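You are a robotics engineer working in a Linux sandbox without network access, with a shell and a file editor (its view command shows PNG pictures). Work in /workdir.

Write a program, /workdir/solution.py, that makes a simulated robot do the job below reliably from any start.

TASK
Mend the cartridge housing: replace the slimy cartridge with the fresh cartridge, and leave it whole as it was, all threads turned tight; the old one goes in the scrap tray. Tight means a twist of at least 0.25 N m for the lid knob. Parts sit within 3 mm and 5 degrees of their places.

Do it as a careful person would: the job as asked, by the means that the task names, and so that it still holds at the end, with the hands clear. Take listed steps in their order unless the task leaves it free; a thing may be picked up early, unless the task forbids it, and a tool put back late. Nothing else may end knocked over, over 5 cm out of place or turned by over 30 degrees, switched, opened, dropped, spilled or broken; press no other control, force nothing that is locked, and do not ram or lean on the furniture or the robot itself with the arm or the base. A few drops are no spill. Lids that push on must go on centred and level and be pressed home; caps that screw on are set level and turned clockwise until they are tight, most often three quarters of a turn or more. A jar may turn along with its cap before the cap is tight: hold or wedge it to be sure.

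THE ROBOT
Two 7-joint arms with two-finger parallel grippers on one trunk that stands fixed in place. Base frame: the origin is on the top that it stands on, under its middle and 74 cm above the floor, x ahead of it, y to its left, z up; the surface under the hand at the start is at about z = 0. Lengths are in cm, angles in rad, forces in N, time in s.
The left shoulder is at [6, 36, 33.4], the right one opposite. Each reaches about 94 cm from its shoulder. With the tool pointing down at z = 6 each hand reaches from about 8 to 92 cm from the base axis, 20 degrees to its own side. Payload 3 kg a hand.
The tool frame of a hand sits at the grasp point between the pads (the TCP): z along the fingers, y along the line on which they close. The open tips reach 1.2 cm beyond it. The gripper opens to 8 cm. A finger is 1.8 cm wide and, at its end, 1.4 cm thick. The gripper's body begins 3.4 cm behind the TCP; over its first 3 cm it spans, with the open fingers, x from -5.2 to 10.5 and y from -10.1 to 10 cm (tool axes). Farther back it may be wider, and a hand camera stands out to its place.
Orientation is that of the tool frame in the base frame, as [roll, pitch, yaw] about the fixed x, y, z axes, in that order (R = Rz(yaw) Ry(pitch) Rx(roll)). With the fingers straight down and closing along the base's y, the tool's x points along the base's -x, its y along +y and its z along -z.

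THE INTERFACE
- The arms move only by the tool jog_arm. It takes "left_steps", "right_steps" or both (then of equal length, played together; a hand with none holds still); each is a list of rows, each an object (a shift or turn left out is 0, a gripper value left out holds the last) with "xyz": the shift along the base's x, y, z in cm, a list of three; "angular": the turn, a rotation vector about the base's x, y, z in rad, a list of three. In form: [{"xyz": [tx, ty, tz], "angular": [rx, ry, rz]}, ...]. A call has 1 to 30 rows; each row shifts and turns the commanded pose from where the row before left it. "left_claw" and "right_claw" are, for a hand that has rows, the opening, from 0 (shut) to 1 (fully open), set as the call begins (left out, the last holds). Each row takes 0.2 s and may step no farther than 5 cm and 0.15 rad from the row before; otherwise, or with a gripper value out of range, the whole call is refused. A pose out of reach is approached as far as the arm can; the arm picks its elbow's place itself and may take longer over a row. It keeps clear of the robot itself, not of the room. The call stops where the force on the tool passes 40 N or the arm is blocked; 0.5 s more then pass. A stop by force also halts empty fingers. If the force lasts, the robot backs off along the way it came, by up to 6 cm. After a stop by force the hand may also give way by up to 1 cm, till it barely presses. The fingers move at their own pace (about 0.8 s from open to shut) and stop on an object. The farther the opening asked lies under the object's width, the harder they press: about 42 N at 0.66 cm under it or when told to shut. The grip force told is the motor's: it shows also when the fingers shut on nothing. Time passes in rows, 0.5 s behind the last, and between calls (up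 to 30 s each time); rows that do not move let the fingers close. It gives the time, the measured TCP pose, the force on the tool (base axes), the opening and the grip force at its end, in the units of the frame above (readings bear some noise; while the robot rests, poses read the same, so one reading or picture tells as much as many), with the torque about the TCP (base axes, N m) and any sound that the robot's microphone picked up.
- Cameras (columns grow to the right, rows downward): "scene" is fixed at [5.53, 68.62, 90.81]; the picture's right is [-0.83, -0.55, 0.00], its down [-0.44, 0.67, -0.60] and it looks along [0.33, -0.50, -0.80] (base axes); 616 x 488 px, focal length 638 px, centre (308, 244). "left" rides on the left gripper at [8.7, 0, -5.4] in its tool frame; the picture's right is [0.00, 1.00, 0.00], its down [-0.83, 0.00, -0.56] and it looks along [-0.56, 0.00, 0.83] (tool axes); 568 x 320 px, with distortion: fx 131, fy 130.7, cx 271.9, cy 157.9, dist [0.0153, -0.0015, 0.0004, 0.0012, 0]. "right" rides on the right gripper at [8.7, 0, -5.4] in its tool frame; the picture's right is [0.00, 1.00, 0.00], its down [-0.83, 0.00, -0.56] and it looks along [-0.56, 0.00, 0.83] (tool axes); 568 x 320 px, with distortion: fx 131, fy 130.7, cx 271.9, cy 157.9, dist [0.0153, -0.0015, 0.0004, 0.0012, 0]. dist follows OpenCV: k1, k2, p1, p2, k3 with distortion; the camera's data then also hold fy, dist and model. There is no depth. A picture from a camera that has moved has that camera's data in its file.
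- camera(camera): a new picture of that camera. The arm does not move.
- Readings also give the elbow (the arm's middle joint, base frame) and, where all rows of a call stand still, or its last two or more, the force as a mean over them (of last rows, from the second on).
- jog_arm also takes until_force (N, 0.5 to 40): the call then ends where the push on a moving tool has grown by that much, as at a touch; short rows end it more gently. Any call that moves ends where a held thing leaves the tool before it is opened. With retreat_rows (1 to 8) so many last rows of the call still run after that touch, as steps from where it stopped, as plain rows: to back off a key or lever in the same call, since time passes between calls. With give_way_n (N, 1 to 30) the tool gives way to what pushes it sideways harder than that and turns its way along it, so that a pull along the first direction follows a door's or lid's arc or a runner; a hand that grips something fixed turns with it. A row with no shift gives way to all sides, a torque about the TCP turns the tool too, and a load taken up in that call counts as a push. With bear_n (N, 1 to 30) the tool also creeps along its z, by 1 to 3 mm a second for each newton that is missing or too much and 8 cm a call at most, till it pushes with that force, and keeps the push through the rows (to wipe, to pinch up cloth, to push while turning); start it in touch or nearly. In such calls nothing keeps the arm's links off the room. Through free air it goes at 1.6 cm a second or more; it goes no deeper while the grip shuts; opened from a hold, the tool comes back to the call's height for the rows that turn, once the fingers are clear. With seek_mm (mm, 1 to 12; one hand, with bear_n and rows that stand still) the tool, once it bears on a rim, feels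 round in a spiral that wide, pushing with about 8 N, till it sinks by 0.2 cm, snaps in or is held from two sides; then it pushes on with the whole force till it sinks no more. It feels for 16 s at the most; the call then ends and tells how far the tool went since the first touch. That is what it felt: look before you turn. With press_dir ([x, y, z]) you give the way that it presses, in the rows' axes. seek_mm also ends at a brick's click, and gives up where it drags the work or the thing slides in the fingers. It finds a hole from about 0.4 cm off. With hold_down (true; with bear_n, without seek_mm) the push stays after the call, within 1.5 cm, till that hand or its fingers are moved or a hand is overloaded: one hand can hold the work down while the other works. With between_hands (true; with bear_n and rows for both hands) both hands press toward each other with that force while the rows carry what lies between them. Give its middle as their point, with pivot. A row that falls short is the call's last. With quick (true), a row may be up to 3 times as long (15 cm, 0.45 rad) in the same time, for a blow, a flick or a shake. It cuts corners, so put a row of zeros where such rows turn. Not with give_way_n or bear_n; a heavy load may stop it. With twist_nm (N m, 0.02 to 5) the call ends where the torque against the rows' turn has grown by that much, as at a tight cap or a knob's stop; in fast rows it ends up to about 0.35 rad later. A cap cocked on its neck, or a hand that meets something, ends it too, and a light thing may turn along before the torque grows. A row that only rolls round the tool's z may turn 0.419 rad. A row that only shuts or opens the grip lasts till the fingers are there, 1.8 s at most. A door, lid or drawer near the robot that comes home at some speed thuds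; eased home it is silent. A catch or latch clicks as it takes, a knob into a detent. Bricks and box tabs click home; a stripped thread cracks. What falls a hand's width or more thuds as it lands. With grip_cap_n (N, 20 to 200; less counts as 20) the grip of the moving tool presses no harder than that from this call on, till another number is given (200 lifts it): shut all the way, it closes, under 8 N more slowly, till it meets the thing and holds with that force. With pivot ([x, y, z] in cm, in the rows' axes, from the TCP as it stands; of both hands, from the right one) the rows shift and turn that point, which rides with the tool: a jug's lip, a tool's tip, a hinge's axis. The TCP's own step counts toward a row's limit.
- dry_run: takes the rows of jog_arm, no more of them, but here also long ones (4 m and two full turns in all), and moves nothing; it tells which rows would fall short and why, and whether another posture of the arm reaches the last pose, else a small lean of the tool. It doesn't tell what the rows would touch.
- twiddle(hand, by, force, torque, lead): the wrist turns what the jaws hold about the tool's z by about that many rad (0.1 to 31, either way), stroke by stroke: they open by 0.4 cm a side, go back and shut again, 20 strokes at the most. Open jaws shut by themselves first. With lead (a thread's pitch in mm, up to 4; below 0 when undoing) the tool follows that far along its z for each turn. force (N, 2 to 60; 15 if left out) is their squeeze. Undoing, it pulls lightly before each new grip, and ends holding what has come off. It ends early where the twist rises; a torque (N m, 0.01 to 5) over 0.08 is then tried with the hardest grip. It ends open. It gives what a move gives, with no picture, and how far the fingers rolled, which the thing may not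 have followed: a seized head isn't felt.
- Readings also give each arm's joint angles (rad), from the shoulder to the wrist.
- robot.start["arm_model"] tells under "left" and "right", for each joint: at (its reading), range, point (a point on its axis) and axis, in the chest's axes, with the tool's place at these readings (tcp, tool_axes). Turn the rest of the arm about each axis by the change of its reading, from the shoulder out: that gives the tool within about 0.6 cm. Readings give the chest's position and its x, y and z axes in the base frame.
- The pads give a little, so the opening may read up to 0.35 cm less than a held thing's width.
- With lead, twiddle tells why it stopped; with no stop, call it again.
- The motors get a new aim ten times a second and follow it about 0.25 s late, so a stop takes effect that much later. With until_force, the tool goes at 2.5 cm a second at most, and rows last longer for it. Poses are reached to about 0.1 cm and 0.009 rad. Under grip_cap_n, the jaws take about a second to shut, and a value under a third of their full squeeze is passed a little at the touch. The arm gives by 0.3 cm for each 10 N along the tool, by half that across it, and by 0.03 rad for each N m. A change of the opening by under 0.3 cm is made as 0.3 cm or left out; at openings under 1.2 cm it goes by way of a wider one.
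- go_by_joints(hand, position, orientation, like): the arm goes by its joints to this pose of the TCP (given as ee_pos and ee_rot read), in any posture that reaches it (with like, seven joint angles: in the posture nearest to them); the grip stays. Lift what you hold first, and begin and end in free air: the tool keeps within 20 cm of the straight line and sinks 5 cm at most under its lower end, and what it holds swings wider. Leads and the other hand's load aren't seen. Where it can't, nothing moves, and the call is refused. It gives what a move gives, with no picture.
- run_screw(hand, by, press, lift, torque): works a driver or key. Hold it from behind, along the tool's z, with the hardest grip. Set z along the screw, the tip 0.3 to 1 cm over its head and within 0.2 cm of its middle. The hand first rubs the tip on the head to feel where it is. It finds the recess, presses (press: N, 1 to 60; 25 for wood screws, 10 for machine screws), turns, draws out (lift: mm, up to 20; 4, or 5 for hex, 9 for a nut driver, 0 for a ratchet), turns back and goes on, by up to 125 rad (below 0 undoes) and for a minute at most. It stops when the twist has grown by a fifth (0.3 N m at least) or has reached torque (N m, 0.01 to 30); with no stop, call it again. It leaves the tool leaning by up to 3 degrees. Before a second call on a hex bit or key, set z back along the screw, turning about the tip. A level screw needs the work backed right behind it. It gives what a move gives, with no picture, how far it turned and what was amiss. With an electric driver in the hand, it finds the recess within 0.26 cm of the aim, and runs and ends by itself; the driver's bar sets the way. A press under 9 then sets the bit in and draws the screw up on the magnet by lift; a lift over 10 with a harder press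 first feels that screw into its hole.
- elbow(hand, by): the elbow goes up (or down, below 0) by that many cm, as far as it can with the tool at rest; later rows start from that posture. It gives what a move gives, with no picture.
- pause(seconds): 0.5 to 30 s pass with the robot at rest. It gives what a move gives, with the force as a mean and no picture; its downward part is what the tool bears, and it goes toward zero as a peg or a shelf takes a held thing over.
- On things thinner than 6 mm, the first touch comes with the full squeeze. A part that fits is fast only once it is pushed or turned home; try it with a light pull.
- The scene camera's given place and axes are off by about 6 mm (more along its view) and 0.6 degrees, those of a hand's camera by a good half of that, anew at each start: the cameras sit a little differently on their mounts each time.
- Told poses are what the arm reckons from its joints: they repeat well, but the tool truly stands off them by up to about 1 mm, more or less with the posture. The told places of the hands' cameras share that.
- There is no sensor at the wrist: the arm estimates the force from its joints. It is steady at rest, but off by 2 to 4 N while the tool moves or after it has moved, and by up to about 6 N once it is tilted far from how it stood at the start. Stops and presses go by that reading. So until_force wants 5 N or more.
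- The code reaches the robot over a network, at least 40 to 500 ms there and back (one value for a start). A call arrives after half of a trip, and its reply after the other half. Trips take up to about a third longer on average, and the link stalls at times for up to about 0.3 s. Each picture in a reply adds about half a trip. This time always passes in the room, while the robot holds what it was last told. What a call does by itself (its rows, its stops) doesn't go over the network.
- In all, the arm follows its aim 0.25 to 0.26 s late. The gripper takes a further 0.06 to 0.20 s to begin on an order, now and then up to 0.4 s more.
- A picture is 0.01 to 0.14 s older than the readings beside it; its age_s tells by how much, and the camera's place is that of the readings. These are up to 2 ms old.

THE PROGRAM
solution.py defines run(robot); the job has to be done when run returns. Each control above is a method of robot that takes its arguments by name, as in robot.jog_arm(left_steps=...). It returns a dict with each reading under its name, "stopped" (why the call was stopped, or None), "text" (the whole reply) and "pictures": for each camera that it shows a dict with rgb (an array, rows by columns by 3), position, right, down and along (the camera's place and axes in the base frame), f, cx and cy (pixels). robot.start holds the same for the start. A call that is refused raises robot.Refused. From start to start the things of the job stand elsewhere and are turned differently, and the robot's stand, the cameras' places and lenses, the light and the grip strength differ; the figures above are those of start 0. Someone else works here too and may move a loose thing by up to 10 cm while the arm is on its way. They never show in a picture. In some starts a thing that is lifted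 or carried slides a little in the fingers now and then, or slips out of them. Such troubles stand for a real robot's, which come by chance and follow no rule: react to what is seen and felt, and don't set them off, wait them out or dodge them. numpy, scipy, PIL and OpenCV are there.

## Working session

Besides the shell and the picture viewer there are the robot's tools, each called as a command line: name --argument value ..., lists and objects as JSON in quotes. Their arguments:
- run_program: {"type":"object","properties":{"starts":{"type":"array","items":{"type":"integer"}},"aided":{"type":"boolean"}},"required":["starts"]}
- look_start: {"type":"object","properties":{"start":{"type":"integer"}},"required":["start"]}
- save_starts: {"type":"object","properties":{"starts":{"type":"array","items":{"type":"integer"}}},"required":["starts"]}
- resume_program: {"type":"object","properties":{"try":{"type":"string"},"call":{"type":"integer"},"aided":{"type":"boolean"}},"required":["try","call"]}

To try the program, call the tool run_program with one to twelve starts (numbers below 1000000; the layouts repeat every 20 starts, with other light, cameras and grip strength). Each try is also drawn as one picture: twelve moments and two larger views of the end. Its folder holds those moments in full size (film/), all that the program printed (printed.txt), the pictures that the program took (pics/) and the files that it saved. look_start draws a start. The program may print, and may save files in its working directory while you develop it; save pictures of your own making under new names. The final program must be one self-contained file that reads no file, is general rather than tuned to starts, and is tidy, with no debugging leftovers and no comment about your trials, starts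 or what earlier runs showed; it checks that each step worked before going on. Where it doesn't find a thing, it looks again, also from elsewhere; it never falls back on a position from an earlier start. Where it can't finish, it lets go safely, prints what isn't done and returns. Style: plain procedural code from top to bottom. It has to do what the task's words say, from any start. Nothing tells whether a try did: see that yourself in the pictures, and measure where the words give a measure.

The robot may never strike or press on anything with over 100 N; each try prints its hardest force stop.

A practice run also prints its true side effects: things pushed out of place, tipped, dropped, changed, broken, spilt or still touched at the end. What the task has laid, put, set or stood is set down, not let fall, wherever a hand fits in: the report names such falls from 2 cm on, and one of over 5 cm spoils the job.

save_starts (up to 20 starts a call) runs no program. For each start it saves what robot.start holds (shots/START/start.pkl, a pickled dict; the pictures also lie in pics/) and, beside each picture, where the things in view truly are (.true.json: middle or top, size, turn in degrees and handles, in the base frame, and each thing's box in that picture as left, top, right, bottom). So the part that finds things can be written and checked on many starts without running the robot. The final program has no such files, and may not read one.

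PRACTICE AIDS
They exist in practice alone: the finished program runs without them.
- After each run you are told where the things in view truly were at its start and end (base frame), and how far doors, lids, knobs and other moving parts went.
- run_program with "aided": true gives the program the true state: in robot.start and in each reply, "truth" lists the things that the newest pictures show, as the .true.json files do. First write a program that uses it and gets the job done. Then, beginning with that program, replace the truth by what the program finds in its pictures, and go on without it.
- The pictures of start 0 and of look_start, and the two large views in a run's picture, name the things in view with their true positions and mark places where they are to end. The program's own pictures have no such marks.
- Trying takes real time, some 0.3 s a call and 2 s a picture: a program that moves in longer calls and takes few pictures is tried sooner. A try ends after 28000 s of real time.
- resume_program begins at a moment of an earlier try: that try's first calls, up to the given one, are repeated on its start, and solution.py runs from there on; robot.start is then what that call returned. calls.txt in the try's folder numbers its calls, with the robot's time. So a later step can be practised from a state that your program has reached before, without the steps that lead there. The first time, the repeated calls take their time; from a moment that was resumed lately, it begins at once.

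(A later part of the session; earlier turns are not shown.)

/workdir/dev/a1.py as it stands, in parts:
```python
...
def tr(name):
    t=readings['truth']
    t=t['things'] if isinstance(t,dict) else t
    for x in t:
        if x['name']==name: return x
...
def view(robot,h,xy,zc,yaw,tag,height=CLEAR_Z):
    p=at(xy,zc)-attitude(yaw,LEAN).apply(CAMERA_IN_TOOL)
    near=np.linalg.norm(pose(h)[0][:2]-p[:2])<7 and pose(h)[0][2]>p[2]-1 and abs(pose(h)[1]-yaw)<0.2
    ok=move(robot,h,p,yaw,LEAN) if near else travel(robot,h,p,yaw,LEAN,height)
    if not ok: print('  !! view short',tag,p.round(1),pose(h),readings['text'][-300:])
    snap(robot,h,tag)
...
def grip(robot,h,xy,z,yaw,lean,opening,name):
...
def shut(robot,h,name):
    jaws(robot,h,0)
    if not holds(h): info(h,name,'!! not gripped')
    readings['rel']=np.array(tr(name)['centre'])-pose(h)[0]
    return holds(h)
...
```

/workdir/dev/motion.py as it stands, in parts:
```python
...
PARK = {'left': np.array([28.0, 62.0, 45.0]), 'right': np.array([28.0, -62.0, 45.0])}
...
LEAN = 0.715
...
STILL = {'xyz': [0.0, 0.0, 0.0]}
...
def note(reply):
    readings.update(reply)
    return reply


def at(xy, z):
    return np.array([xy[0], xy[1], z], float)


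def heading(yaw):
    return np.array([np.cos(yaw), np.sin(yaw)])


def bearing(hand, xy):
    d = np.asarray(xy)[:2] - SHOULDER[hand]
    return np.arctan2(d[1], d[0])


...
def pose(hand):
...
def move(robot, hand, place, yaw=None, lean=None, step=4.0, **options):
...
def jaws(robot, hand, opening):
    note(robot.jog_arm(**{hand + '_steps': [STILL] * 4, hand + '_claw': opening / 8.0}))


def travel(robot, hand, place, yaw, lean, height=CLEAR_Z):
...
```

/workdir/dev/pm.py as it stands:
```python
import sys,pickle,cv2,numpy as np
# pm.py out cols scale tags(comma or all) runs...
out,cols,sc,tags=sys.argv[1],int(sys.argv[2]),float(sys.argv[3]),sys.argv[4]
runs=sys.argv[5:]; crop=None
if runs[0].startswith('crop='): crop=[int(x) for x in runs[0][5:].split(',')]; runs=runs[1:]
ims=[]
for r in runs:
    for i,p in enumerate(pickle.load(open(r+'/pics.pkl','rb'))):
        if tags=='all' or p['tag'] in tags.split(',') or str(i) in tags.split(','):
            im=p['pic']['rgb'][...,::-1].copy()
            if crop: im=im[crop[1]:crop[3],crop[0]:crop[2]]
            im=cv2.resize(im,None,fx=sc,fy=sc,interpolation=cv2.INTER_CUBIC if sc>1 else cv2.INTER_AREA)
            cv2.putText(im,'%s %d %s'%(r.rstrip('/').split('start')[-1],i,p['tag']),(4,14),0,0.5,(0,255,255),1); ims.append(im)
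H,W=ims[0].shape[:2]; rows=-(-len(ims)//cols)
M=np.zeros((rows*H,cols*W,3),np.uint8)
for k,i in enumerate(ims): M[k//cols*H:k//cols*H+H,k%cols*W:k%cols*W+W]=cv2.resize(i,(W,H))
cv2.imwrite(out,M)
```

View /workdir/pics/m.png

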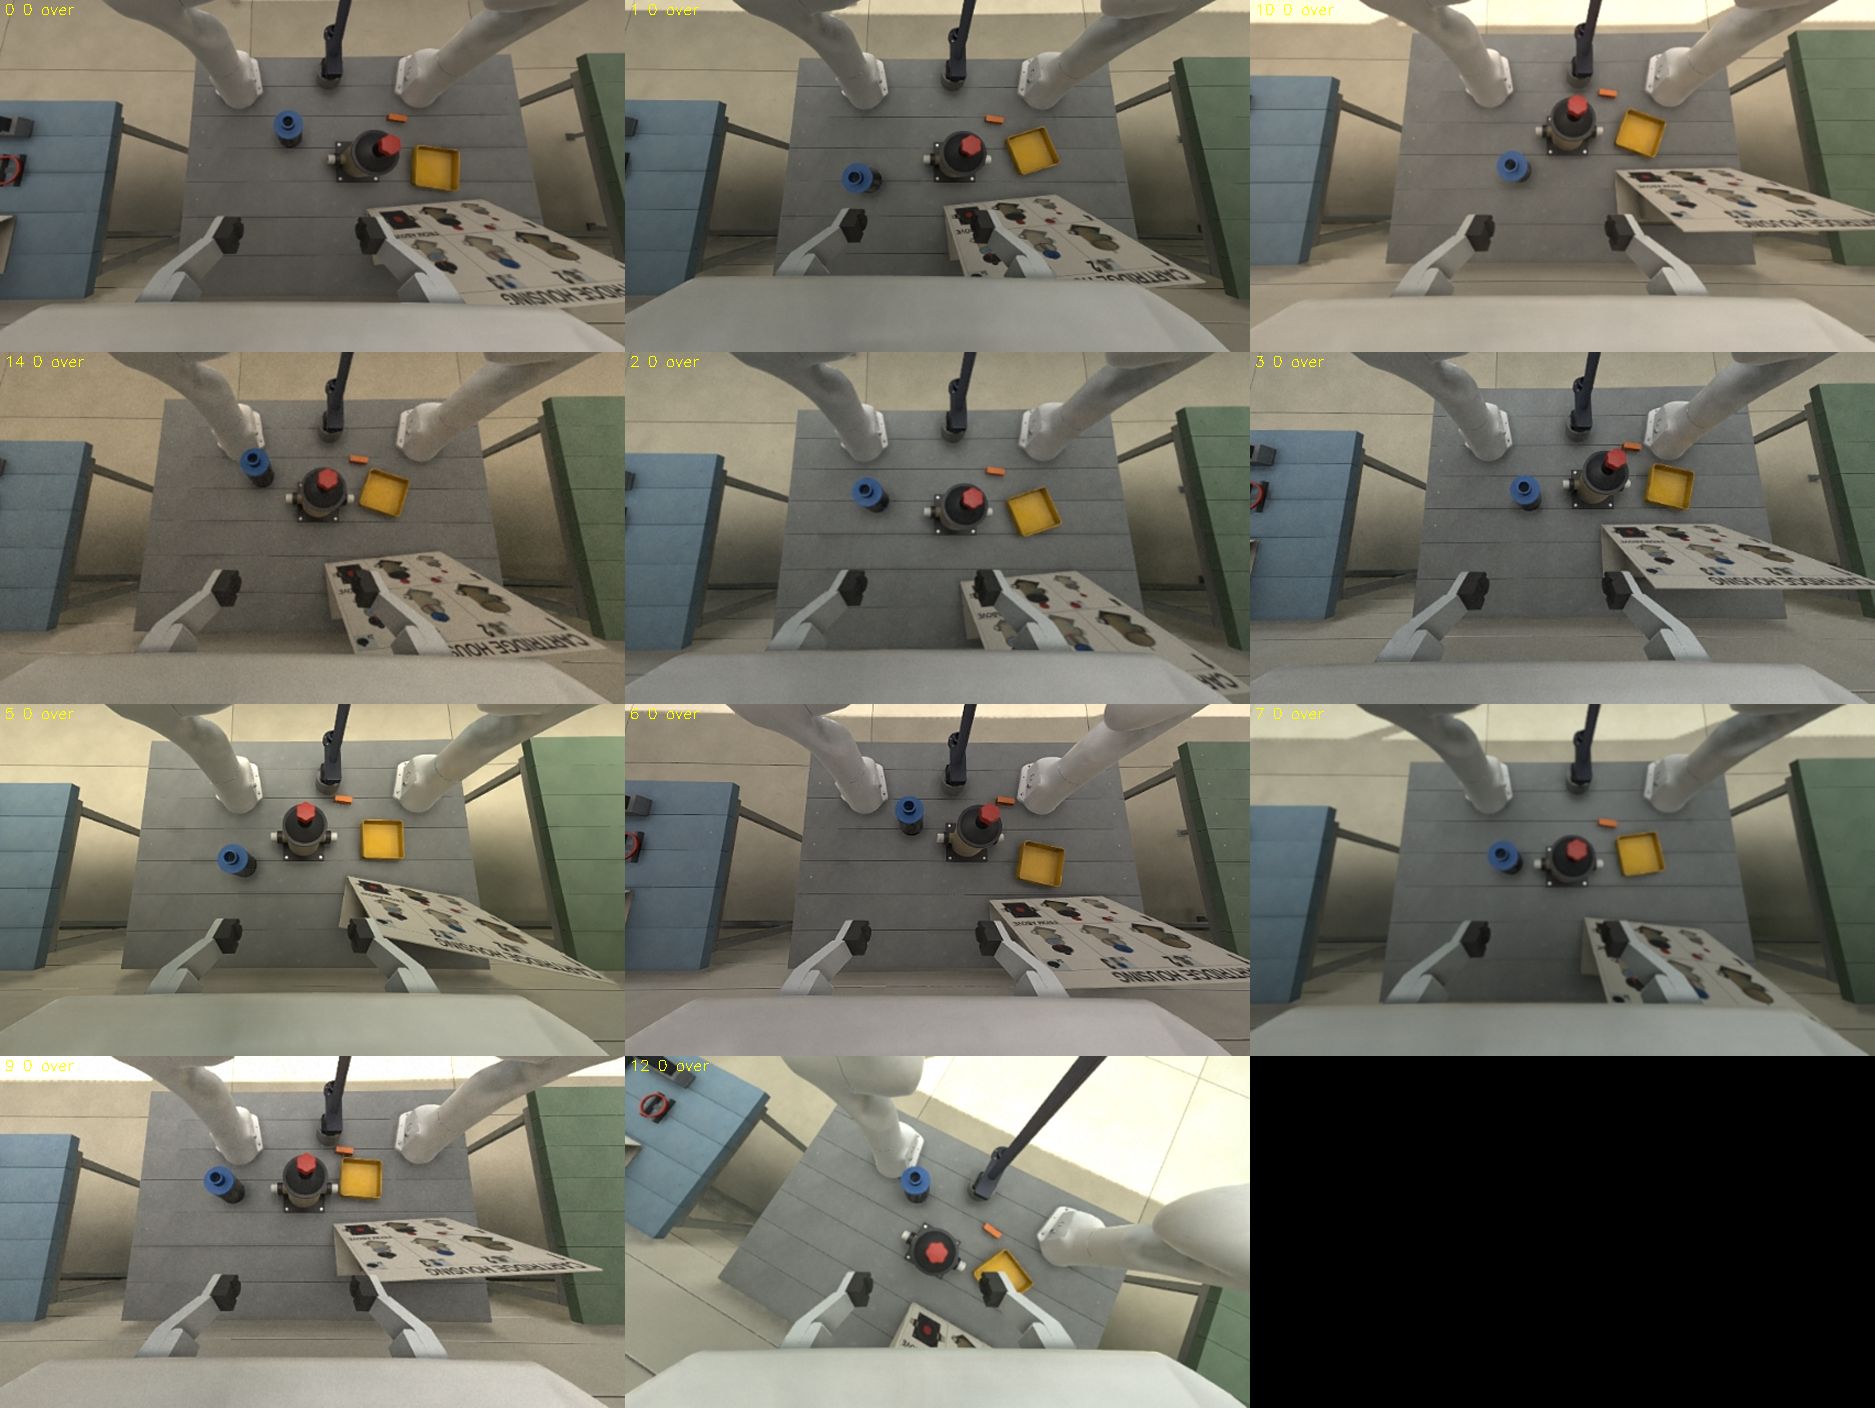

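View /workdir/runs/017_start10/film.png

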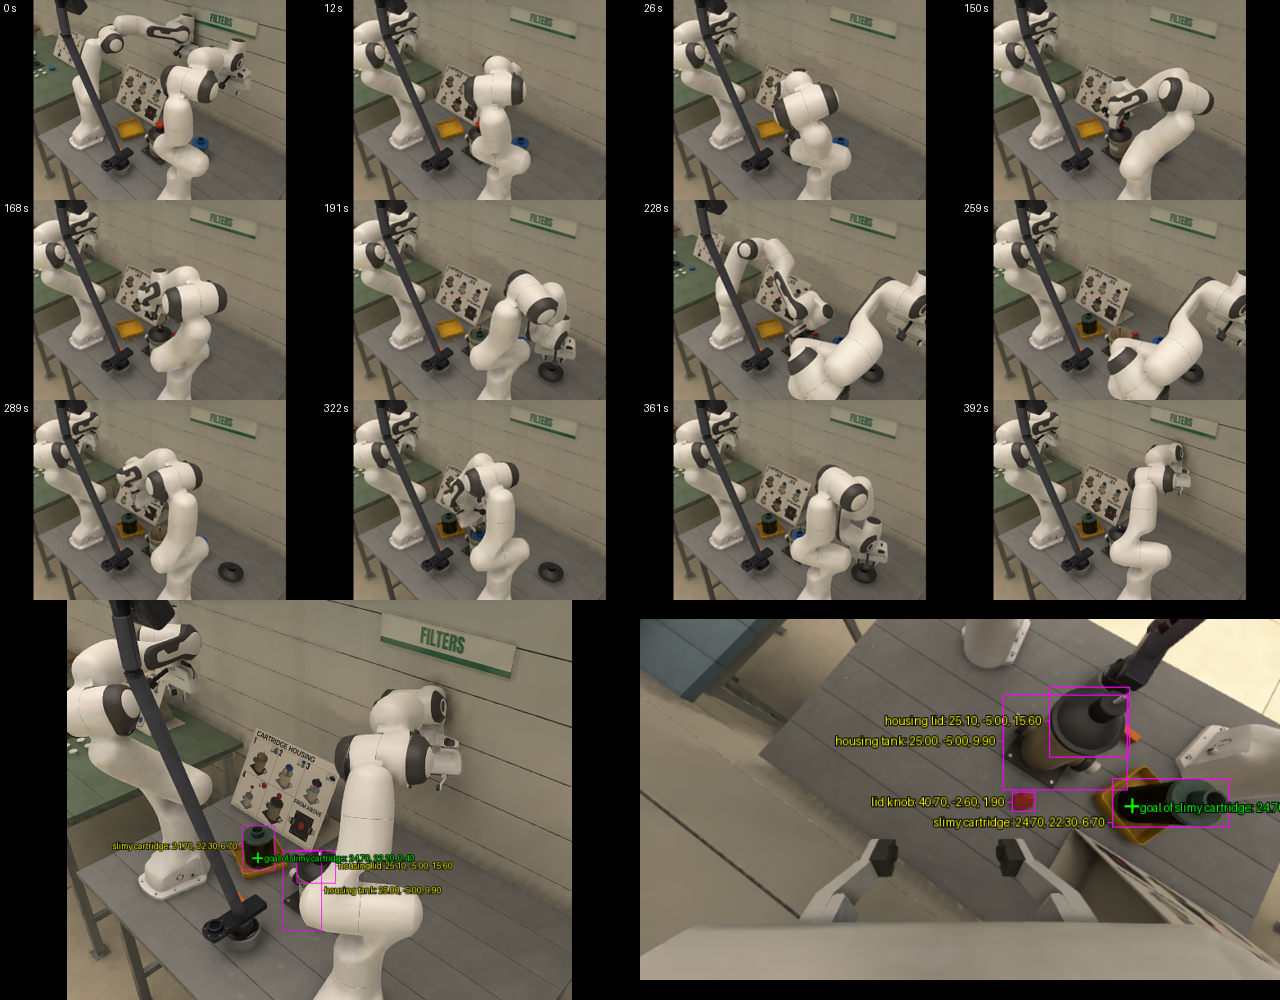

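```bash
cd /workdir; python3 dev/pm.py pics/m.png 8 1.7 4,5,6,7,8,9,10,11,12,13,14,15,16,17,18,19,20,21,22 crop=202,105,342,245 runs/017_start14 runs/017_start5; python3 - <<'EOF'
import cv2
im=cv2.imread('/workdir/pics/m.png'); print(im.shape)
EOF
```

```text
(1190, 1904, 3)
```

View /workdir/pics/m.png

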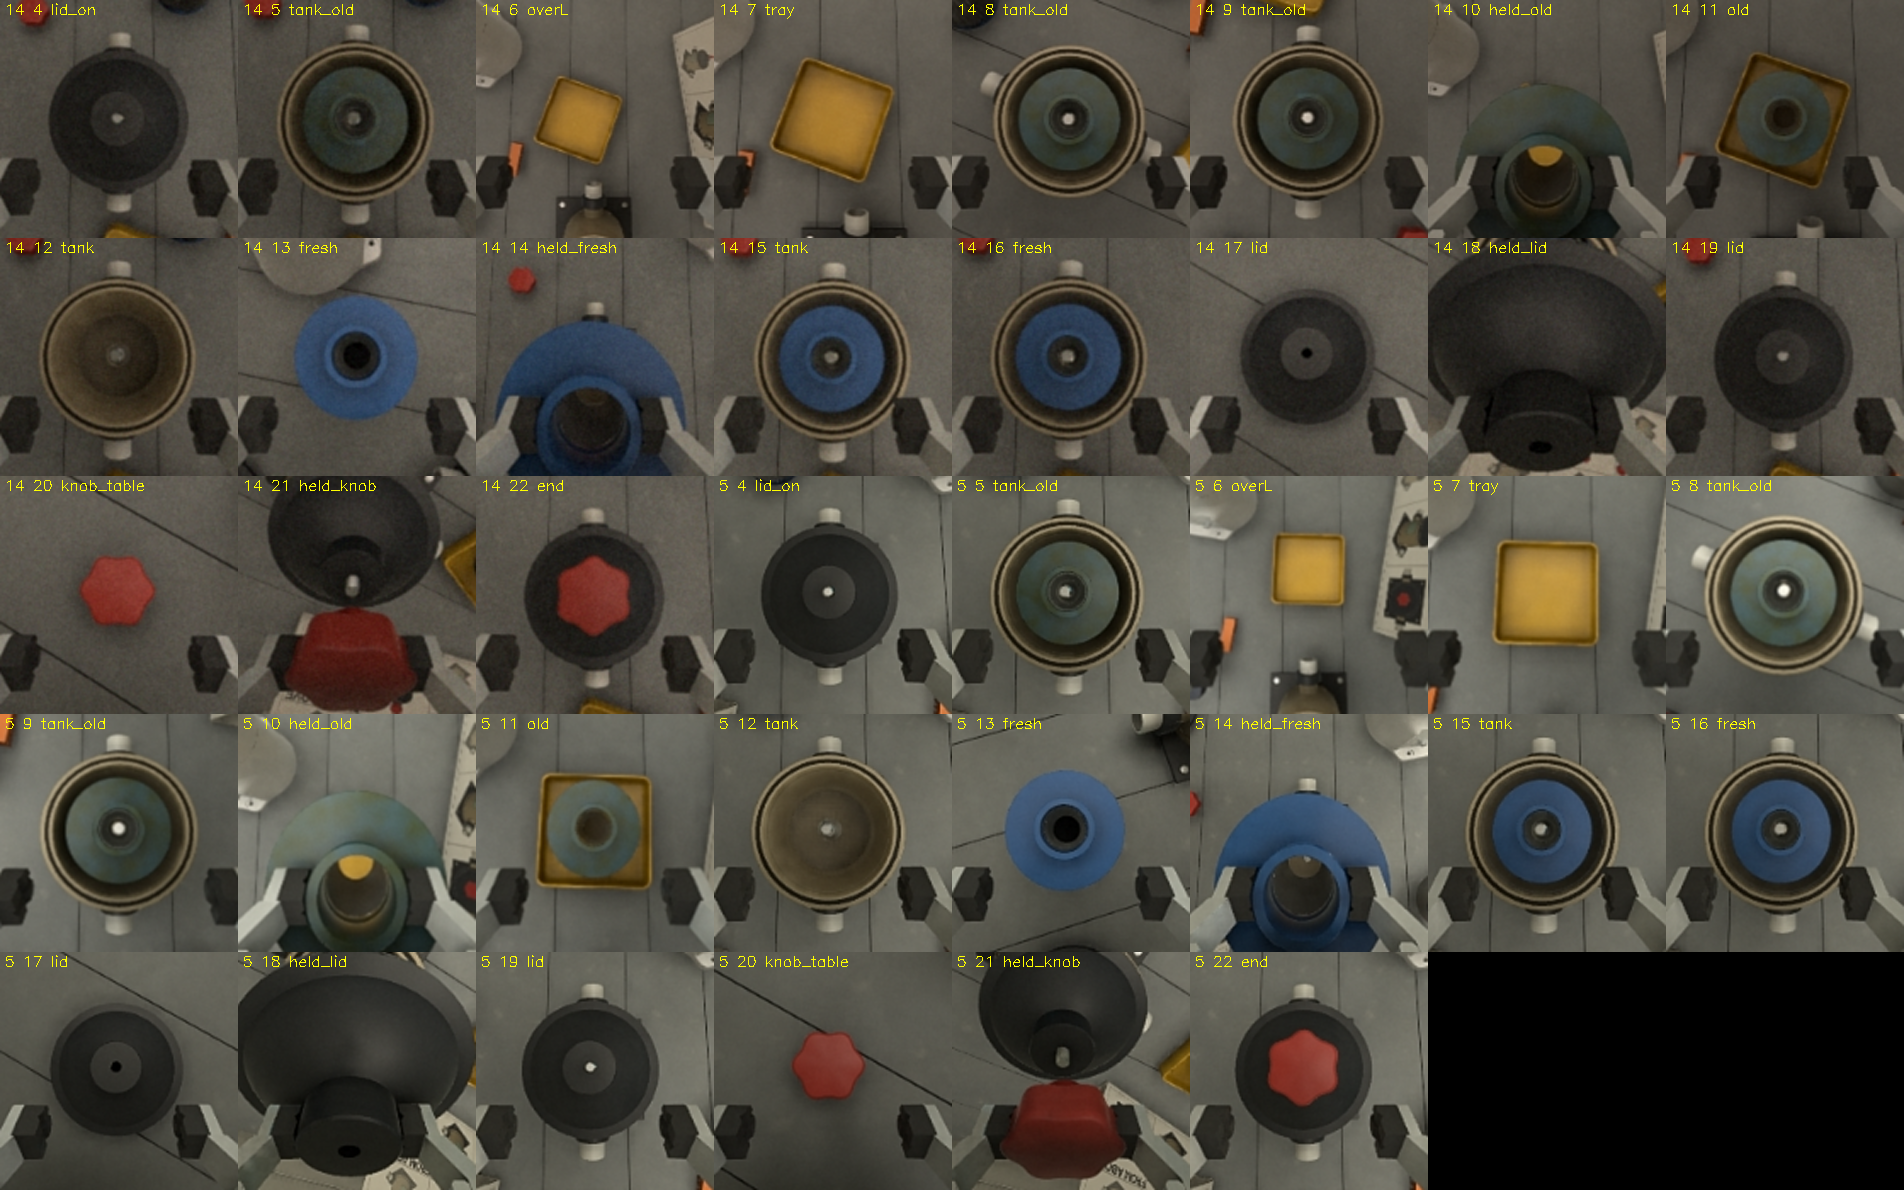

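```bash
cd /workdir; cat > dev/vis0.py <<'EOF'
import cv2,numpy as np,pickle,glob
def project(pic,pts):
    d=np.asarray(pts,float)-pic['position']
    depth=np.maximum(d@pic['along'],1e-3)
    x=d@pic['right']/depth; y=d@pic['down']/depth
    k1,k2,p1,p2,k3=pic['dist']
    r2=np.minimum(x*x+y*y,9.0); g=1+r2*(k1+r2*(k2+r2*k3))
    u=pic['f']*(x*g+2*p1*x*y+p2*(r2+2*x*x))+pic['cx']
    v=pic['fy']*(y*g+p1*(r2+2*y*y)+2*p2*x*y)+pic['cy']
    return u.astype(np.float32),v.astype(np.float32)
def sample(pic,pts,im=None):
    u,v=project(pic,pts)
    return cv2.remap(pic['rgb'].astype(np.float32) if im is None else im,u,v,cv2.INTER_LINEAR,borderValue=0)
def grid(x0,x1,y0,y1,st,z):
    X,Y=np.meshgrid(np.arange(x0,x1,st),np.arange(y0,y1,st),indexing='ij')
    return np.stack([X,Y,np.full_like(X,z)],-1)
def table(pic):
    g=grid(10.,60,-45,45,1.,0.); u,v=project(pic,g)
    ok=(u>0)&(u<567)&(v>0)&(v<pic['cy']+40)
    return np.median(sample(pic,g)[ok],axis=0)
def T(p,n):
    t=p['truth']; t=t['things'] if isinstance(t,dict) else t
    for x in t:
        if x['name']==n: return x
def load(pat):
    out=[]
    for f in sorted(glob.glob(pat+'/pics.pkl')):
        for i,p in enumerate(pickle.load(open(f,'rb'))): p['run']=f.split('/')[1]; p['i']=i; out.append(p)
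    return out
def rings(c,z,radii,n=72):
    a=np.arange(n)*2*np.pi/n
    return np.stack([c[0]+np.outer(radii,np.cos(a)),c[1]+np.outer(radii,np.sin(a)),np.full((len(radii),n),z)],-1)
EOF
cat > /tmp/t1.py <<'EOF'
import sys; sys.path.insert(0,'dev')
from vis0 import *
P=load('runs/01[67]_*')
for tag,name,z,r in (('knob','lid knob',21.3,1.2),('knob_table','lid knob',2.8,1.2),('fresh','fresh cartridge',10.5,3.6),('tank_old','slimy cartridge',12.5,3.6),('old','slimy cartridge',10.9,3.6),('tray','scrap tray',.4,4),('lid','housing lid',None,4.5),('tank','housing tank',13.5,6.85)):
    print(tag)
    L=[]
    for p in P:
        if p['tag']!=tag or not T(p,name) or np.linalg.norm(np.array(T(p,name)['centre'][:2])-p['pic']['position'][:2])>1.5: continue
        t=T(p,name); w=table(p['pic'])
        s=np.median(sample(p['pic'],rings(t['centre'],z or t['centre'][2],np.array([r])))[0],axis=0)/w
        L.append(np.r_[s.mean(),s/s.sum(),w.mean(),w/w.sum()])
    L=np.array(L); print(len(L),'min',L.min(0).round(2),'\n   max',L.max(0).round(2))
EOF
python3 /tmp/t1.py; python3 - <<'EOF'
import json,glob
S=set()
for f in glob.glob('/workdir/shots/*/pics/*.true.json'):
    d=json.load(open(f)); d=d['things'] if isinstance(d,dict) else d
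    for t in d: S.add((t['name'],str(t['size']),str(t.get('foot_top_z')),str([k for k in t if k not in('name','size','centre','yaw','tilt','foot_top_z')])))
for s in sorted(S): print(s)
EOF
```

```text
knob
36 min [ 0.76  0.51  0.21  0.19 76.99  0.33  0.33  0.29] 
   max [  1.07   0.59   0.25   0.25 130.58   0.37   0.35   0.33]
knob_table
10 min [ 0.82  0.52  0.22  0.19 73.17  0.33  0.33  0.3 ] 
   max [  1.     0.59   0.24   0.24 125.61   0.36   0.34   0.32]
fresh
25 min [ 0.71  0.19  0.31  0.45 78.09  0.33  0.33  0.3 ] 
   max [  1.08   0.23   0.32   0.5  131.     0.36   0.34   0.34]
tank_old
36 min [ 0.61  0.28  0.34  0.32 72.75  0.33  0.33  0.29] 
   max [  0.92   0.32   0.36   0.38 116.79   0.37   0.35   0.33]
old
11 min [ 0.78  0.28  0.34  0.34 71.53  0.34  0.33  0.3 ] 
   max [  0.87   0.31   0.37   0.36 101.1    0.37   0.35   0.32]
tray
12 min [ 1.11  0.41  0.35  0.17 88.71  0.35  0.33  0.26] 
   max [  1.3    0.47   0.39   0.22 124.42   0.4    0.36   0.31]
lid
23 min [ 0.27  0.32  0.33  0.33 81.13  0.33  0.34  0.3 ] 
   max [  0.42   0.33   0.34   0.35 128.89   0.36   0.34   0.34]
tank
24 min [ 0.83  0.34  0.33  0.3  71.24  0.33  0.33  0.3 ] 
   max [  1.16   0.36   0.34   0.32 126.45   0.36   0.34   0.33]
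('fresh cartridge', '[9.6, 9.6, 12.5]', '[0.0, 12.5]', "['box']")
('fresh cartridge', '[9.6, 9.6, 12.5]', '[0.0, 12.5]', '[]')
('housing lid', '[13.6, 13.6, 5.8]', '[12.7, 18.5]', "['box']")
('housing lid', '[13.6, 13.6, 5.8]', '[12.7, 18.5]', '[]')
('housing tank', '[23.6, 16.0, 19.7]', '[0.0, 19.7]', "['box']")
('leaflet', '[42.0, 19.3, 26.5]', '[0.0, 26.5]', "['box']")
('lid knob', '[5.1, 4.4, 2.8]', '[18.5, 21.3]', "['box']")
('lid knob', '[5.1, 4.4, 2.8]', '[18.5, 21.3]', '[]')
('scrap', '[14.4, 14.4]', 'None', "['top']")
('scrap tray', '[15.0, 15.0, 3.0]', '[0.0, 3.0]', "['box']")
```

```bash
cd /workdir; cat > dev/a2.py <<'EOF'
def looks(robot,name,tag):
    R='right'
    view(robot,R,(40,-22),46,np.pi/2*0.6,tag+'_high')
    t=tr(name)
    if t is None: print('gone'); return None
    c=np.array(t['centre'][:2]); print(tag,t['centre'],'yaw',t['yaw'],'tilt',t['tilt'])
    if c[0]>58 or c[1]>-5 or c[1]<-52 or c[0]<18: return None
    for k,d in enumerate(((0,0),(-9,0),(0,-9))):
        view(robot,R,c+d,26 if name!='fresh cartridge' else 30,1.3 if c[1]<-22 else -0.9,tag+str(k),height=18)
    return t
def drop(robot,spot,z,rng):
    R='right'
    d=heading(rng.uniform(0,6.28))
    move(robot,R,at(pose(R)[0],z),step=3); move(robot,R,at(spot-6*d,z),step=3)
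    note(robot.jog_arm(right_steps=[{'xyz':[*(d*3),0],'angular':[0,0,0]}]*3+[STILL]*6,right_claw=float(rng.choice([0.58,0.7]))))
    jaws(robot,R,8)
def job(robot):
    R,L='right','left'; Q=np.pi/2; Y=np.radians(30)
    travel(robot,L,PARK[L],0,0)
    view(robot,R,(36,-12),55,0.0,'over')
    hc=np.array(tr('lid knob')['centre'][:2]); fc=np.array(tr('fresh cartridge')['centre'][:2])
    rng=np.random.default_rng(int(abs(fc[0]*1000+fc[1]*10)))
    spots=[np.array([x,y],float) for x in range(30,50,2) for y in range(-38,-18,2)]
    sp=max(spots,key=lambda s:min(np.linalg.norm(s-hc)-3,np.linalg.norm(s-fc)))
    if fc[0]<28:
        travel(robot,R,at(hc,28),Y,0)
        grip(robot,R,hc,20.5,Y,0,7,'lid knob')
        for i in range(4):
            if note(robot.twiddle(hand=R,by=-14,force=20,lead=-1.25))['stopped']: break
        for k in range(5):
            drop(robot,sp,24.5,rng)
            t=looks(robot,'lid knob','dknob')
            if t is None: break
            c=np.array(t['centre'][:2]); travel(robot,R,at(c,10),0.3,0,18)
            if not (grip(robot,R,c,2.0,0.3,0,7.5,'lid knob') and shut(robot,R,'lid knob')): break
            if k%2: move(robot,R,at(c,15)); move(robot,R,at(c,15),0.3,0.9)
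        jaws(robot,R,8)
        travel(robot,R,at(hc,28),Y,0)
        grip(robot,R,hc,17.8,Y,0,7,'housing lid'); shut(robot,R,'housing lid')
        move(robot,R,at(hc,27)); move(robot,R,at(hc+[3,-6],27))
        jaws(robot,R,8); view(robot,R,hc+[3,-6],45,Q,'dlid0'); view(robot,R,hc+[3,-14],45,Q,'dlid1'); print(tr('housing lid'))
    else:
        sp=np.array([40.,-28.])
        for k in range(5):
            yaw=bearing(R,fc)-0.4
            view(robot,R,fc,28,yaw,'fresh')
            if not (grip(robot,R,fc,12.15,yaw,LEAN,6.5,'fresh cartridge') and shut(robot,R,'fresh cartridge')): break
            move(robot,R,at(pose(R)[0],20),0.9)
            drop(robot,sp,33.5,rng)
            t=looks(robot,'fresh cartridge','dfresh')
            if t is None or t['tilt']>10: break
            fc=np.array(t['centre'][:2])
    r=robot.dry_run(right_steps=[{'xyz':[30,0,0]},{'xyz':[60,0,0]}]); print({k:v for k,v in r.items() if k!='truth'})
    r=robot.dry_run(right_steps=[{'xyz':[0,0,3]}]); print({k:v for k,v in r.items() if k!='truth'})
EOF
cat dev/motion.py dev/a1.py dev/a2.py > solution.py
```

```text
(no output)
```

run_program --starts '[8,11,13,15,16,17,18,19,24,26,21,25]' --aided true

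```text
start 8: the program ran to its end; ended at 187 s after 35 calls; force stops 0; side effects: none; picture: runs/018_start8/film.png
truly, at the start (base frame, cm): fresh cartridge middle [17.7, -20.6, 6.3], turned -121.0 degrees; housing lid middle [30.0, 5.0, 15.6], turned -90.0 degrees; lid knob middle [30.0, 5.0, 19.9], turned -90.0 degrees; scrap top [26.0, 32.4, 0.4], turned -92.0 degrees; leaflet middle [49.8, 42.6, 13.3], turned -94.0 degrees; housing tank middle [30.0, 5.0, 9.9], turned -90.0 degrees
truly, at the end (base frame, cm): fresh cartridge middle [17.7, -20.6, 6.3], turned -121.0 degrees; housing lid middle [48.1, -14.0, 2.9], turned -110.0 degrees; lid knob middle [47.2, -58.2, 2.2], turned -94.0 degrees; slimy cartridge middle [30.0, 5.0, 8.3], turned -90.0 degrees; scrap top [26.0, 32.4, 0.4], turned -92.0 degrees; housing tank middle [30.0, 5.0, 9.9], turned -90.0 degrees
dknob [47.2, -58.2, 2.2] yaw -94.0 tilt 90
{'name': 'housing lid', 'centre': [48.1, -14.0, 2.9], 'size': [13.6, 13.6, 5.8], 'yaw': -110.0, 'tilt': 180, 'foot_top_z': [0.0, 5.8]}
{'stopped': None, 'text': 'right hand would fall short: row 2 (row 2: the arm is stretched; short by 52.9 cm and 0.0 rad; no clear posture reaches the last pose from here)', 'right hand would fall short': 'row 2 (row 2: the arm is stretched; short by 52.9 cm and 0.0 rad; no clear posture reaches the last pose from here)', 'pictures': {}}
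{'stopped': None, 'text': 'every row is in reach', 'every row is in reach': '', 'pictures': {}}

start 11: the program ran to its end; ended at 265 s after 78 calls; force stops 3, the hardest at 42 N; side effects: none; picture: runs/018_start11/film.png
truly, at the start (base frame, cm): fresh cartridge middle [26.9, -27.2, 6.3], turned 101.0 degrees; housing lid middle [25.0, 0.0, 15.6], turned -90.0 degrees; lid knob middle [25.0, 0.0, 19.9], turned -90.0 degrees; scrap top [25.6, 30.0, 0.4], turned -119.0 degrees; leaflet middle [50.4, 23.3, 13.3], turned -92.0 degrees
truly, at the end (base frame, cm): fresh cartridge middle [26.9, -27.2, 6.3], turned 101.0 degrees; housing lid middle [48.2, -15.4, 2.9], turned -132.0 degrees; lid knob middle [31.7, -14.3, 1.4], turned 164.0 degrees; slimy cartridge middle [25.0, 0.0, 8.3], turned -90.0 degrees; scrap top [25.6, 30.0, 0.4], turned -119.0 degrees; housing tank middle [25.0, 0.0, 9.9], turned -90.0 degrees
dknob [49.1, -35.4, 1.4] yaw -46.0 tilt 0
dknob [31.7, -14.3, 1.4] yaw 164.0 tilt 180
  !! grip descent stopped t233 r [ 31.9  -14.02  10.2 ] gap 7.49 F [-0.1, -0.1, 0.9]  after the stop); the commanded pose is  ('lid knob', [-0.2, -0.3, -8.8], 'tilt', 180)
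{'name': 'housing lid', 'centre': [48.2, -15.4, 2.9], 'size': [13.6, 13.6, 5.8], 'yaw': -132.0, 'tilt': 180, 'foot_top_z': [0.0, 5.8]}
{'stopped': None, 'text': 'right hand would fall short: row 2 (row 2: the arm is stretched; short by 44.7 cm and 0.0 rad; no clear posture reaches the last pose from here)', 'right hand would fall short': 'row 2 (row 2: the arm is stretched; short by 44.7 cm and 0.0 rad; no clear posture reaches the last pose from here)', 'pictures': {}}
{'stopped': None, 'text': 'every row is in reach', 'every row is in reach': '', 'pictures': {}}

start 13: the program ran to its end; ended at 186 s after 114 calls; force stops 0; side effects: cf new was dropped, not set down; picture: runs/018_start13/film.png
truly, at the start (base frame, cm): fresh cartridge middle [34.5, -23.4, 6.3], turned 20.0 degrees; housing lid middle [35.0, 5.0, 15.6], turned -90.0 degrees; lid knob middle [35.0, 5.0, 19.9], turned -90.0 degrees; scrap top [36.6, 29.5, 0.4], turned -85.0 degrees; leaflet middle [57.2, 44.1, 13.3], turned -93.0 degrees; housing tank middle [35.0, 5.0, 9.9], turned -90.0 degrees; scrap tray middle [36.6, 29.5, 1.5], turned -85.0 degrees
truly, at the end (base frame, cm): fresh cartridge middle [40.8, -27.1, 6.3], turned -50.0 degrees; housing lid middle [35.0, 5.0, 15.6], turned -90.0 degrees; lid knob middle [35.0, 5.0, 19.9], turned -90.0 degrees; scrap top [36.6, 29.5, 0.4], turned -85.0 degrees; housing tank middle [35.0, 5.0, 9.9], turned -90.0 degrees
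dfresh [38.3, -27.8, 6.3] yaw 69.0 tilt 0
dfresh [37.6, -28.6, 6.3] yaw 130.0 tilt 0
dfresh [37.5, -29.6, 6.3] yaw -170.0 tilt 0
dfresh [37.2, -26.7, 6.3] yaw -107.0 tilt 0
dfresh [40.8, -27.1, 6.3] yaw -50.0 tilt 0
{'stopped': None, 'text': 'right hand would fall short: row 2 (row 2: the arm is stretched; short by 50.7 cm and 0.0 rad; no clear posture reaches the last pose from here)', 'right hand would fall short': 'row 2 (row 2: the arm is stretched; short by 50.7 cm and 0.0 rad; no clear posture reaches the last pose from here)', 'pictures': {}}
{'stopped': None, 'text': 'every row is in reach', 'every row is in reach': '', 'pictures': {}}

start 15: the program ran to its end; ended at 178 s after 35 calls; force stops 0; side effects: cf knob on the floor; picture: runs/018_start15/film.png
truly, at the start (base frame, cm): fresh cartridge middle [20.0, -26.5, 6.3], turned -61.0 degrees; housing lid middle [30.0, 0.0, 15.6], turned -90.0 degrees; lid knob middle [30.0, 0.0, 19.9], turned -90.0 degrees; scrap top [25.0, 28.8, 0.4], turned -95.0 degrees; leaflet middle [57.1, 26.1, 13.3], turned -103.0 degrees
truly, at the end (base frame, cm): fresh cartridge middle [20.0, -26.5, 6.3], turned -61.0 degrees; housing lid middle [53.1, -22.8, 3.6], turned -88.0 degrees; slimy cartridge middle [30.0, 0.0, 8.3], turned -90.0 degrees; scrap top [25.0, 28.8, 0.4], turned -95.0 degrees; housing tank middle [30.0, 0.0, 9.9], turned -90.0 degrees
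dknob [52.1, -218.7, -72.1] yaw -79.0 tilt 45
{'name': 'housing lid', 'centre': [53.1, -22.8, 3.6], 'size': [13.6, 13.6, 5.8], 'yaw': -88.0, 'tilt': 136, 'foot_top_z': [-4.7, 12.0]}
{'stopped': None, 'text': 'right hand would fall short: row 2 (row 2: the arm is stretched; short by 49.8 cm and 0.0 rad; no clear posture reaches the last pose from here)', 'right hand would fall short': 'row 2 (row 2: the arm is stretched; short by 49.8 cm and 0.0 rad; no clear posture reaches the last pose from here)', 'pictures': {}}
{'stopped': None, 'text': 'every row is in reach', 'every row is in reach': '', 'pictures': {}}

start 16: the program ran to its end; ended at 345 s after 139 calls; force stops 1, the hardest at 40 N; side effects: none; picture: runs/018_start16/film.png
truly, at the start (base frame, cm): housing lid middle [20.0, 0.0, 15.6], turned -90.0 degrees; lid knob middle [20.0, 0.0, 19.9], turned -90.0 degrees; scrap top [20.8, 29.6, 0.4], turned -89.0 degrees; leaflet middle [50.0, 22.5, 13.3], turned -96.0 degrees
truly, at the end (base frame, cm): fresh cartridge middle [24.6, -24.4, 6.3], turned -40.0 degrees; housing lid middle [35.3, -16.5, 3.6], turned -100.0 degrees; lid knob middle [19.9, -61.7, 2.2], turned 42.0 degrees; slimy cartridge middle [20.0, 0.0, 8.3], turned -90.0 degrees; scrap top [20.8, 29.6, 0.4], turned -89.0 degrees; housing tank middle [20.0, 0.0, 9.9], turned -90.0 degrees
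dknob [43.5, -33.6, 1.4] yaw -36.0 tilt 0
dknob [49.3, -35.2, 1.4] yaw -46.0 tilt 0
dknob [43.6, -19.3, 1.4] yaw -82.0 tilt 180
dknob [53.3, -41.2, 1.4] yaw -99.0 tilt 180
dknob [19.9, -61.7, 2.2] yaw 42.0 tilt 90
{'name': 'housing lid', 'centre': [35.3, -16.5, 3.6], 'size': [13.6, 13.6, 5.8], 'yaw': -100.0, 'tilt': 136, 'foot_top_z': [-4.3, 11.5]}
{'stopped': None, 'text': 'right hand would fall short: row 2 (row 2: the arm is stretched; short by 39.7 cm and 0.0 rad; no clear posture reaches the last pose from here)', 'right hand would fall short': 'row 2 (row 2: the arm is stretched; short by 39.7 cm and 0.0 rad; no clear posture reaches the last pose from here)', 'pictures': {}}
{'stopped': None, 'text': 'every row is in reach', 'every row is in reach': '', 'pictures': {}}

start 17: the program ran to its end; ended at 168 s after 114 calls; force stops 0; side effects: cf new was dropped, not set down; picture: runs/018_start17/film.png
truly, at the start (base frame, cm): fresh cartridge middle [29.0, -24.5, 6.3], turned -56.0 degrees; housing lid middle [35.0, 5.0, 15.6], turned -90.0 degrees; lid knob middle [35.0, 5.0, 19.9], turned -90.0 degrees; scrap top [33.8, 29.5, 0.4], turned -73.0 degrees; leaflet middle [60.7, 26.7, 13.3], turned -81.0 degrees
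truly, at the end (base frame, cm): fresh cartridge middle [49.0, -19.4, 6.3], turned -145.0 degrees; housing lid middle [35.0, 5.0, 15.6], turned -90.0 degrees; lid knob middle [35.0, 5.0, 19.9], turned -90.0 degrees; scrap top [33.8, 29.5, 0.4], turned -73.0 degrees; housing tank middle [35.0, 5.0, 9.9], turned -90.0 degrees
dfresh [29.5, -23.7, 6.3] yaw -7.0 tilt 0
dfresh [36.5, -23.3, 6.3] yaw 40.0 tilt 0
dfresh [40.5, -29.7, 6.3] yaw 92.0 tilt 0
dfresh [35.6, -28.0, 6.3] yaw 157.0 tilt 0
dfresh [49.0, -19.4, 6.3] yaw -145.0 tilt 0
{'stopped': None, 'text': 'right hand would fall short: row 1, 2 (row 1: the arm is stretched; short by 3.9 cm and 0.0 rad; no clear posture reaches the last pose from here)', 'right hand would fall short': 'row 1, 2 (row 1: the arm is stretched; short by 3.9 cm and 0.0 rad; no clear posture reaches the last pose from here)', 'pictures': {}}
{'stopped': None, 'text': 'every row is in reach', 'every row is in reach': '', 'pictures': {}}

start 18: the program ran to its end; ended at 182 s after 35 calls; force stops 0; side effects: none; picture: runs/018_start18/film.png
truly, at the start (base frame, cm): fresh cartridge middle [24.0, -28.5, 6.3], turned -33.0 degrees; housing lid middle [25.0, -5.0, 15.6], turned -90.0 degrees; lid knob middle [25.0, -5.0, 19.9], turned -90.0 degrees; scrap top [29.2, 21.5, 0.4], turned -85.0 degrees; leaflet middle [54.1, 24.1, 13.3], turned -79.0 degrees
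truly, at the end (base frame, cm): fresh cartridge middle [24.0, -28.5, 6.3], turned -33.0 degrees; housing lid middle [56.0, -21.8, 2.9], turned 2.0 degrees; lid knob middle [-7.7, -19.2, 1.4], turned 67.0 degrees; slimy cartridge middle [25.0, -5.0, 8.3], turned -90.0 degrees; scrap top [29.2, 21.5, 0.4], turned -85.0 degrees; housing tank middle [25.0, -5.0, 9.9], turned -90.0 degrees
dknob [-7.7, -19.2, 1.4] yaw 67.0 tilt 180
{'name': 'housing lid', 'centre': [56.0, -21.8, 2.9], 'size': [13.6, 13.6, 5.8], 'yaw': 2.0, 'tilt': 0, 'foot_top_z': [0.0, 5.8]}
{'stopped': None, 'text': 'right hand would fall short: row 2 (row 2: the arm is stretched; short by 41.7 cm and 0.0 rad; no clear posture reaches the last pose from here)', 'right hand would fall short': 'row 2 (row 2: the arm is stretched; short by 41.7 cm and 0.0 rad; no clear posture reaches the last pose from here)', 'pictures': {}}
{'stopped': None, 'text': 'every row is in reach', 'every row is in reach': '', 'pictures': {}}

start 19: the program ran to its end; ended at 176 s after 114 calls; force stops 0; side effects: cf new was dropped, not set down; picture: runs/018_start19/film.png
truly, at the start (base frame, cm): fresh cartridge middle [37.0, -20.5, 6.3], turned 164.0 degrees; housing lid middle [25.0, 0.0, 15.6], turned -90.0 degrees; lid knob middle [25.0, 0.0, 19.9], turned -90.0 degrees; scrap top [23.0, 27.3, 0.4], turned -73.0 degrees; leaflet middle [50.8, 20.3, 13.3], turned -103.0 degrees
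truly, at the end (base frame, cm): fresh cartridge middle [43.8, -30.5, 6.3], turned 94.0 degrees; housing lid middle [25.0, 0.0, 15.6], turned -90.0 degrees; lid knob middle [25.0, 0.0, 19.9], turned -90.0 degrees; scrap top [23.0, 27.3, 0.4], turned -73.0 degrees; housing tank middle [25.0, 0.0, 9.9], turned -90.0 degrees
dfresh [42.0, -28.6, 6.3] yaw -149.0 tilt 0
dfresh [41.5, -23.7, 6.3] yaw -86.0 tilt 0
dfresh [35.0, -25.8, 6.3] yaw -31.0 tilt 0
dfresh [41.5, -33.7, 6.3] yaw 24.0 tilt 0
dfresh [43.8, -30.5, 6.3] yaw 94.0 tilt 0
{'stopped': None, 'text': 'right hand would fall short: row 2 (row 2: the arm is stretched; short by 53.1 cm and 0.0 rad; no clear posture reaches the last pose from here)', 'right hand would fall short': 'row 2 (row 2: the arm is stretched; short by 53.1 cm and 0.0 rad; no clear posture reaches the last pose from here)', 'pictures': {}}
{'stopped': None, 'text': 'every row is in reach', 'every row is in reach': '', 'pictures': {}}

start 24: the program ran to its end; ended at 280 s after 103 calls; force stops 0; side effects: none; picture: runs/018_start24/film.png
truly, at the start (base frame, cm): fresh cartridge middle [13.4, -12.9, 6.3], turned 24.0 degrees; housing lid middle [30.0, 5.0, 15.6], turned -90.0 degrees; lid knob middle [30.0, 5.0, 19.9], turned -90.0 degrees; scrap top [29.7, 32.2, 0.4], turned -66.0 degrees; leaflet middle [53.7, 21.5, 13.3], turned -96.0 degrees; scrap tray middle [29.7, 32.2, 1.5], turned -66.0 degrees; housing tank middle [30.0, 5.0, 9.9], turned -90.0 degrees
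truly, at the end (base frame, cm): fresh cartridge middle [13.4, -12.9, 6.3], turned 24.0 degrees; housing lid middle [62.0, -11.9, 2.9], turned 9.0 degrees; lid knob middle [33.6, -44.9, 1.4], turned -95.0 degrees; slimy cartridge middle [30.0, 5.0, 8.3], turned -90.0 degrees; scrap top [29.7, 32.2, 0.4], turned -66.0 degrees; housing tank middle [30.0, 5.0, 9.9], turned -90.0 degrees; leaflet middle [53.7, 21.5, 13.3], turned -96.0 degrees
dknob [51.9, -42.1, 1.4] yaw -57.0 tilt 0
dknob [49.0, -35.1, 1.4] yaw -51.0 tilt 0
dknob [33.6, -44.9, 1.4] yaw -95.0 tilt 180
  !! view short dknob1 [ 25.4 -42.   16.2] (array([ 27.29, -41.93,  18.01]), np.float64(1.3009199236944942), np.float64(0.7160168864374484)) ht hand out of reach, approached as far as the arm can: row 3 (row 3: the arm would meet the robot's body; short by 1.9 cm and 0.0 rad)
right joints allow a turn about the tool's z of: [0.698, -0.175]
chest position: [0.01, 0.01, 33.39]
chest axes: [[1.0, 0.0, 0.0], [0.0, 1.0, 0.0], [0.0, 0.0, 1.0]]
  !! grip descent stopped t252 r [ 33.68 -44.86   7.13] gap 7.49 F [-0.7, 0.7, -0.1]  ('lid knob', [-0.1, -0.0, -5.7], 'tilt', 180)
{'name': 'housing lid', 'centre': [62.0, -11.9, 2.9], 'size': [13.6, 13.6, 5.8], 'yaw': 9.0, 'tilt': 0, 'foot_top_z': [0.0, 5.8]}
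{'stopped': None, 'text': 'right hand would fall short: row 2 (row 2: the arm is stretched; short by 53.0 cm and 0.0 rad; no clear posture reaches the last pose from here)', 'right hand would fall short': 'row 2 (row 2: the arm is stretched; short by 53.0 cm and 0.0 rad; no clear posture reaches the last pose from here)', 'pictures': {}}
{'stopped': None, 'text': 'every row is in reach', 'every row is in reach': '', 'pictures': {}}

start 26: the program ran to its end; ended at 288 s after 105 calls; force stops 0; side effects: none; picture: runs/018_start26/film.png
truly, at the start (base frame, cm): fresh cartridge middle [17.5, -16.7, 6.3], turned -44.0 degrees; housing lid middle [25.0, 5.0, 15.6], turned -90.0 degrees; lid knob middle [25.0, 5.0, 19.9], turned -90.0 degrees; scrap top [34.0, 32.1, 0.4], turned -103.0 degrees; leaflet middle [56.5, 34.2, 13.3], turned -88.0 degrees; scrap tray middle [34.0, 32.1, 1.5], turned -103.0 degrees
truly, at the end (base frame, cm): fresh cartridge middle [17.5, -16.7, 6.3], turned -44.0 degrees; housing lid middle [66.4, -3.9, 2.9], turned 67.0 degrees; lid knob middle [32.0, -35.0, 1.4], turned -40.0 degrees; slimy cartridge middle [25.0, 5.0, 8.3], turned -90.0 degrees; scrap top [34.0, 32.1, 0.4], turned -103.0 degrees; housing tank middle [25.0, 5.0, 9.9], turned -90.0 degrees
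dknob [48.3, -40.2, 1.4] yaw -47.0 tilt 0
dknob [46.0, -35.9, 1.4] yaw -42.0 tilt 0
dknob [32.0, -35.0, 1.4] yaw -40.0 tilt 180
  !! grip descent stopped t260 r [ 32.   -35.28  17.89] gap 7.46 F [0.3, 0.9, 1.0]  ('lid knob', [0.0, 0.3, -16.5], 'tilt', 180)
{'name': 'housing lid', 'centre': [66.4, -3.9, 2.9], 'size': [13.6, 13.6, 5.8], 'yaw': 67.0, 'tilt': 0, 'foot_top_z': [0.0, 5.8]}
{'stopped': None, 'text': 'right hand would fall short: row 2 (row 2: the arm is stretched; short by 48.1 cm and 0.0 rad; no clear posture reaches the last pose from here)', 'right hand would fall short': 'row 2 (row 2: the arm is stretched; short by 48.1 cm and 0.0 rad; no clear posture reaches the last pose from here)', 'pictures': {}}
{'stopped': None, 'text': 'every row is in reach', 'every row is in reach': '', 'pictures': {}}

start 21: the program ran to its end; ended at 201 s after 114 calls; force stops 0; side effects: cf new was dropped, not set down; picture: runs/018_start21/film.png
truly, at the start (base frame, cm): fresh cartridge middle [42.3, -32.7, 6.3], turned -35.0 degrees; housing lid middle [35.0, 0.0, 15.6], turned -90.0 degrees; lid knob middle [35.0, 0.0, 19.9], turned -90.0 degrees; scrap top [30.9, 29.1, 0.4], turned -72.0 degrees; leaflet middle [59.2, 17.7, 13.3], turned -84.0 degrees
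truly, at the end (base frame, cm): fresh cartridge middle [43.1, -32.9, 6.3], turned -82.0 degrees; housing lid middle [35.0, 0.0, 15.6], turned -90.0 degrees; lid knob middle [35.0, 0.0, 19.9], turned -90.0 degrees; scrap top [30.9, 29.1, 0.4], turned -72.0 degrees; housing tank middle [35.0, 0.0, 9.9], turned -90.0 degrees
dfresh [34.7, -28.7, 6.3] yaw 34.0 tilt 0
dfresh [45.8, -27.4, 6.3] yaw 94.0 tilt 0
dfresh [37.8, -29.9, 6.3] yaw 157.0 tilt 0
dfresh [43.2, -25.3, 6.3] yaw -140.0 tilt 0
dfresh [43.1, -32.9, 6.3] yaw -82.0 tilt 0
{'stopped': None, 'text': 'right hand would fall short: row 2 (row 2: the arm is stretched; short by 52.0 cm and 0.0 rad; no clear posture reaches the last pose from here)', 'right hand would fall short': 'row 2 (row 2: the arm is stretched; short by 52.0 cm and 0.0 rad; no clear posture reaches the last pose from here)', 'pictures': {}}
{'stopped': None, 'text': 'every row is in reach', 'every row is in reach': '', 'pictures': {}}

start 25: the program ran to its end; ended at 179 s after 114 calls; force stops 0; side effects: cf new was dropped, not set down; picture: runs/018_start25/film.png
truly, at the start (base frame, cm): fresh cartridge middle [34.5, -33.0, 6.3], turned -110.0 degrees; housing lid middle [25.0, -10.0, 15.6], turned -90.0 degrees; lid knob middle [25.0, -10.0, 19.9], turned -90.0 degrees; scrap top [25.0, 19.9, 0.4], turned -92.0 degrees; leaflet middle [52.4, 25.3, 13.3], turned -101.0 degrees
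truly, at the end (base frame, cm): fresh cartridge middle [37.9, -30.9, 6.3], turned -164.0 degrees; housing lid middle [25.0, -10.0, 15.6], turned -90.0 degrees; lid knob middle [25.0, -10.0, 19.9], turned -90.0 degrees; scrap top [25.0, 19.9, 0.4], turned -92.0 degrees; housing tank middle [25.0, -10.0, 9.9], turned -90.0 degrees
dfresh [37.9, -25.9, 6.3] yaw -42.0 tilt 0
dfresh [43.1, -32.1, 6.3] yaw 15.0 tilt 0
dfresh [35.6, -25.4, 6.3] yaw 83.0 tilt 0
dfresh [40.0, -25.6, 6.3] yaw 138.0 tilt 0
dfresh [37.9, -30.9, 6.3] yaw -164.0 tilt 0
{'stopped': None, 'text': 'right hand would fall short: row 2 (row 2: the arm is stretched; short by 47.1 cm and 0.0 rad; no clear posture reaches the last pose from here)', 'right hand would fall short': 'row 2 (row 2: the arm is stretched; short by 47.1 cm and 0.0 rad; no clear posture reaches the last pose from here)', 'pictures': {}}
{'stopped': None, 'text': 'every row is in reach', 'every row is in reach': '', 'pictures': {}}
```

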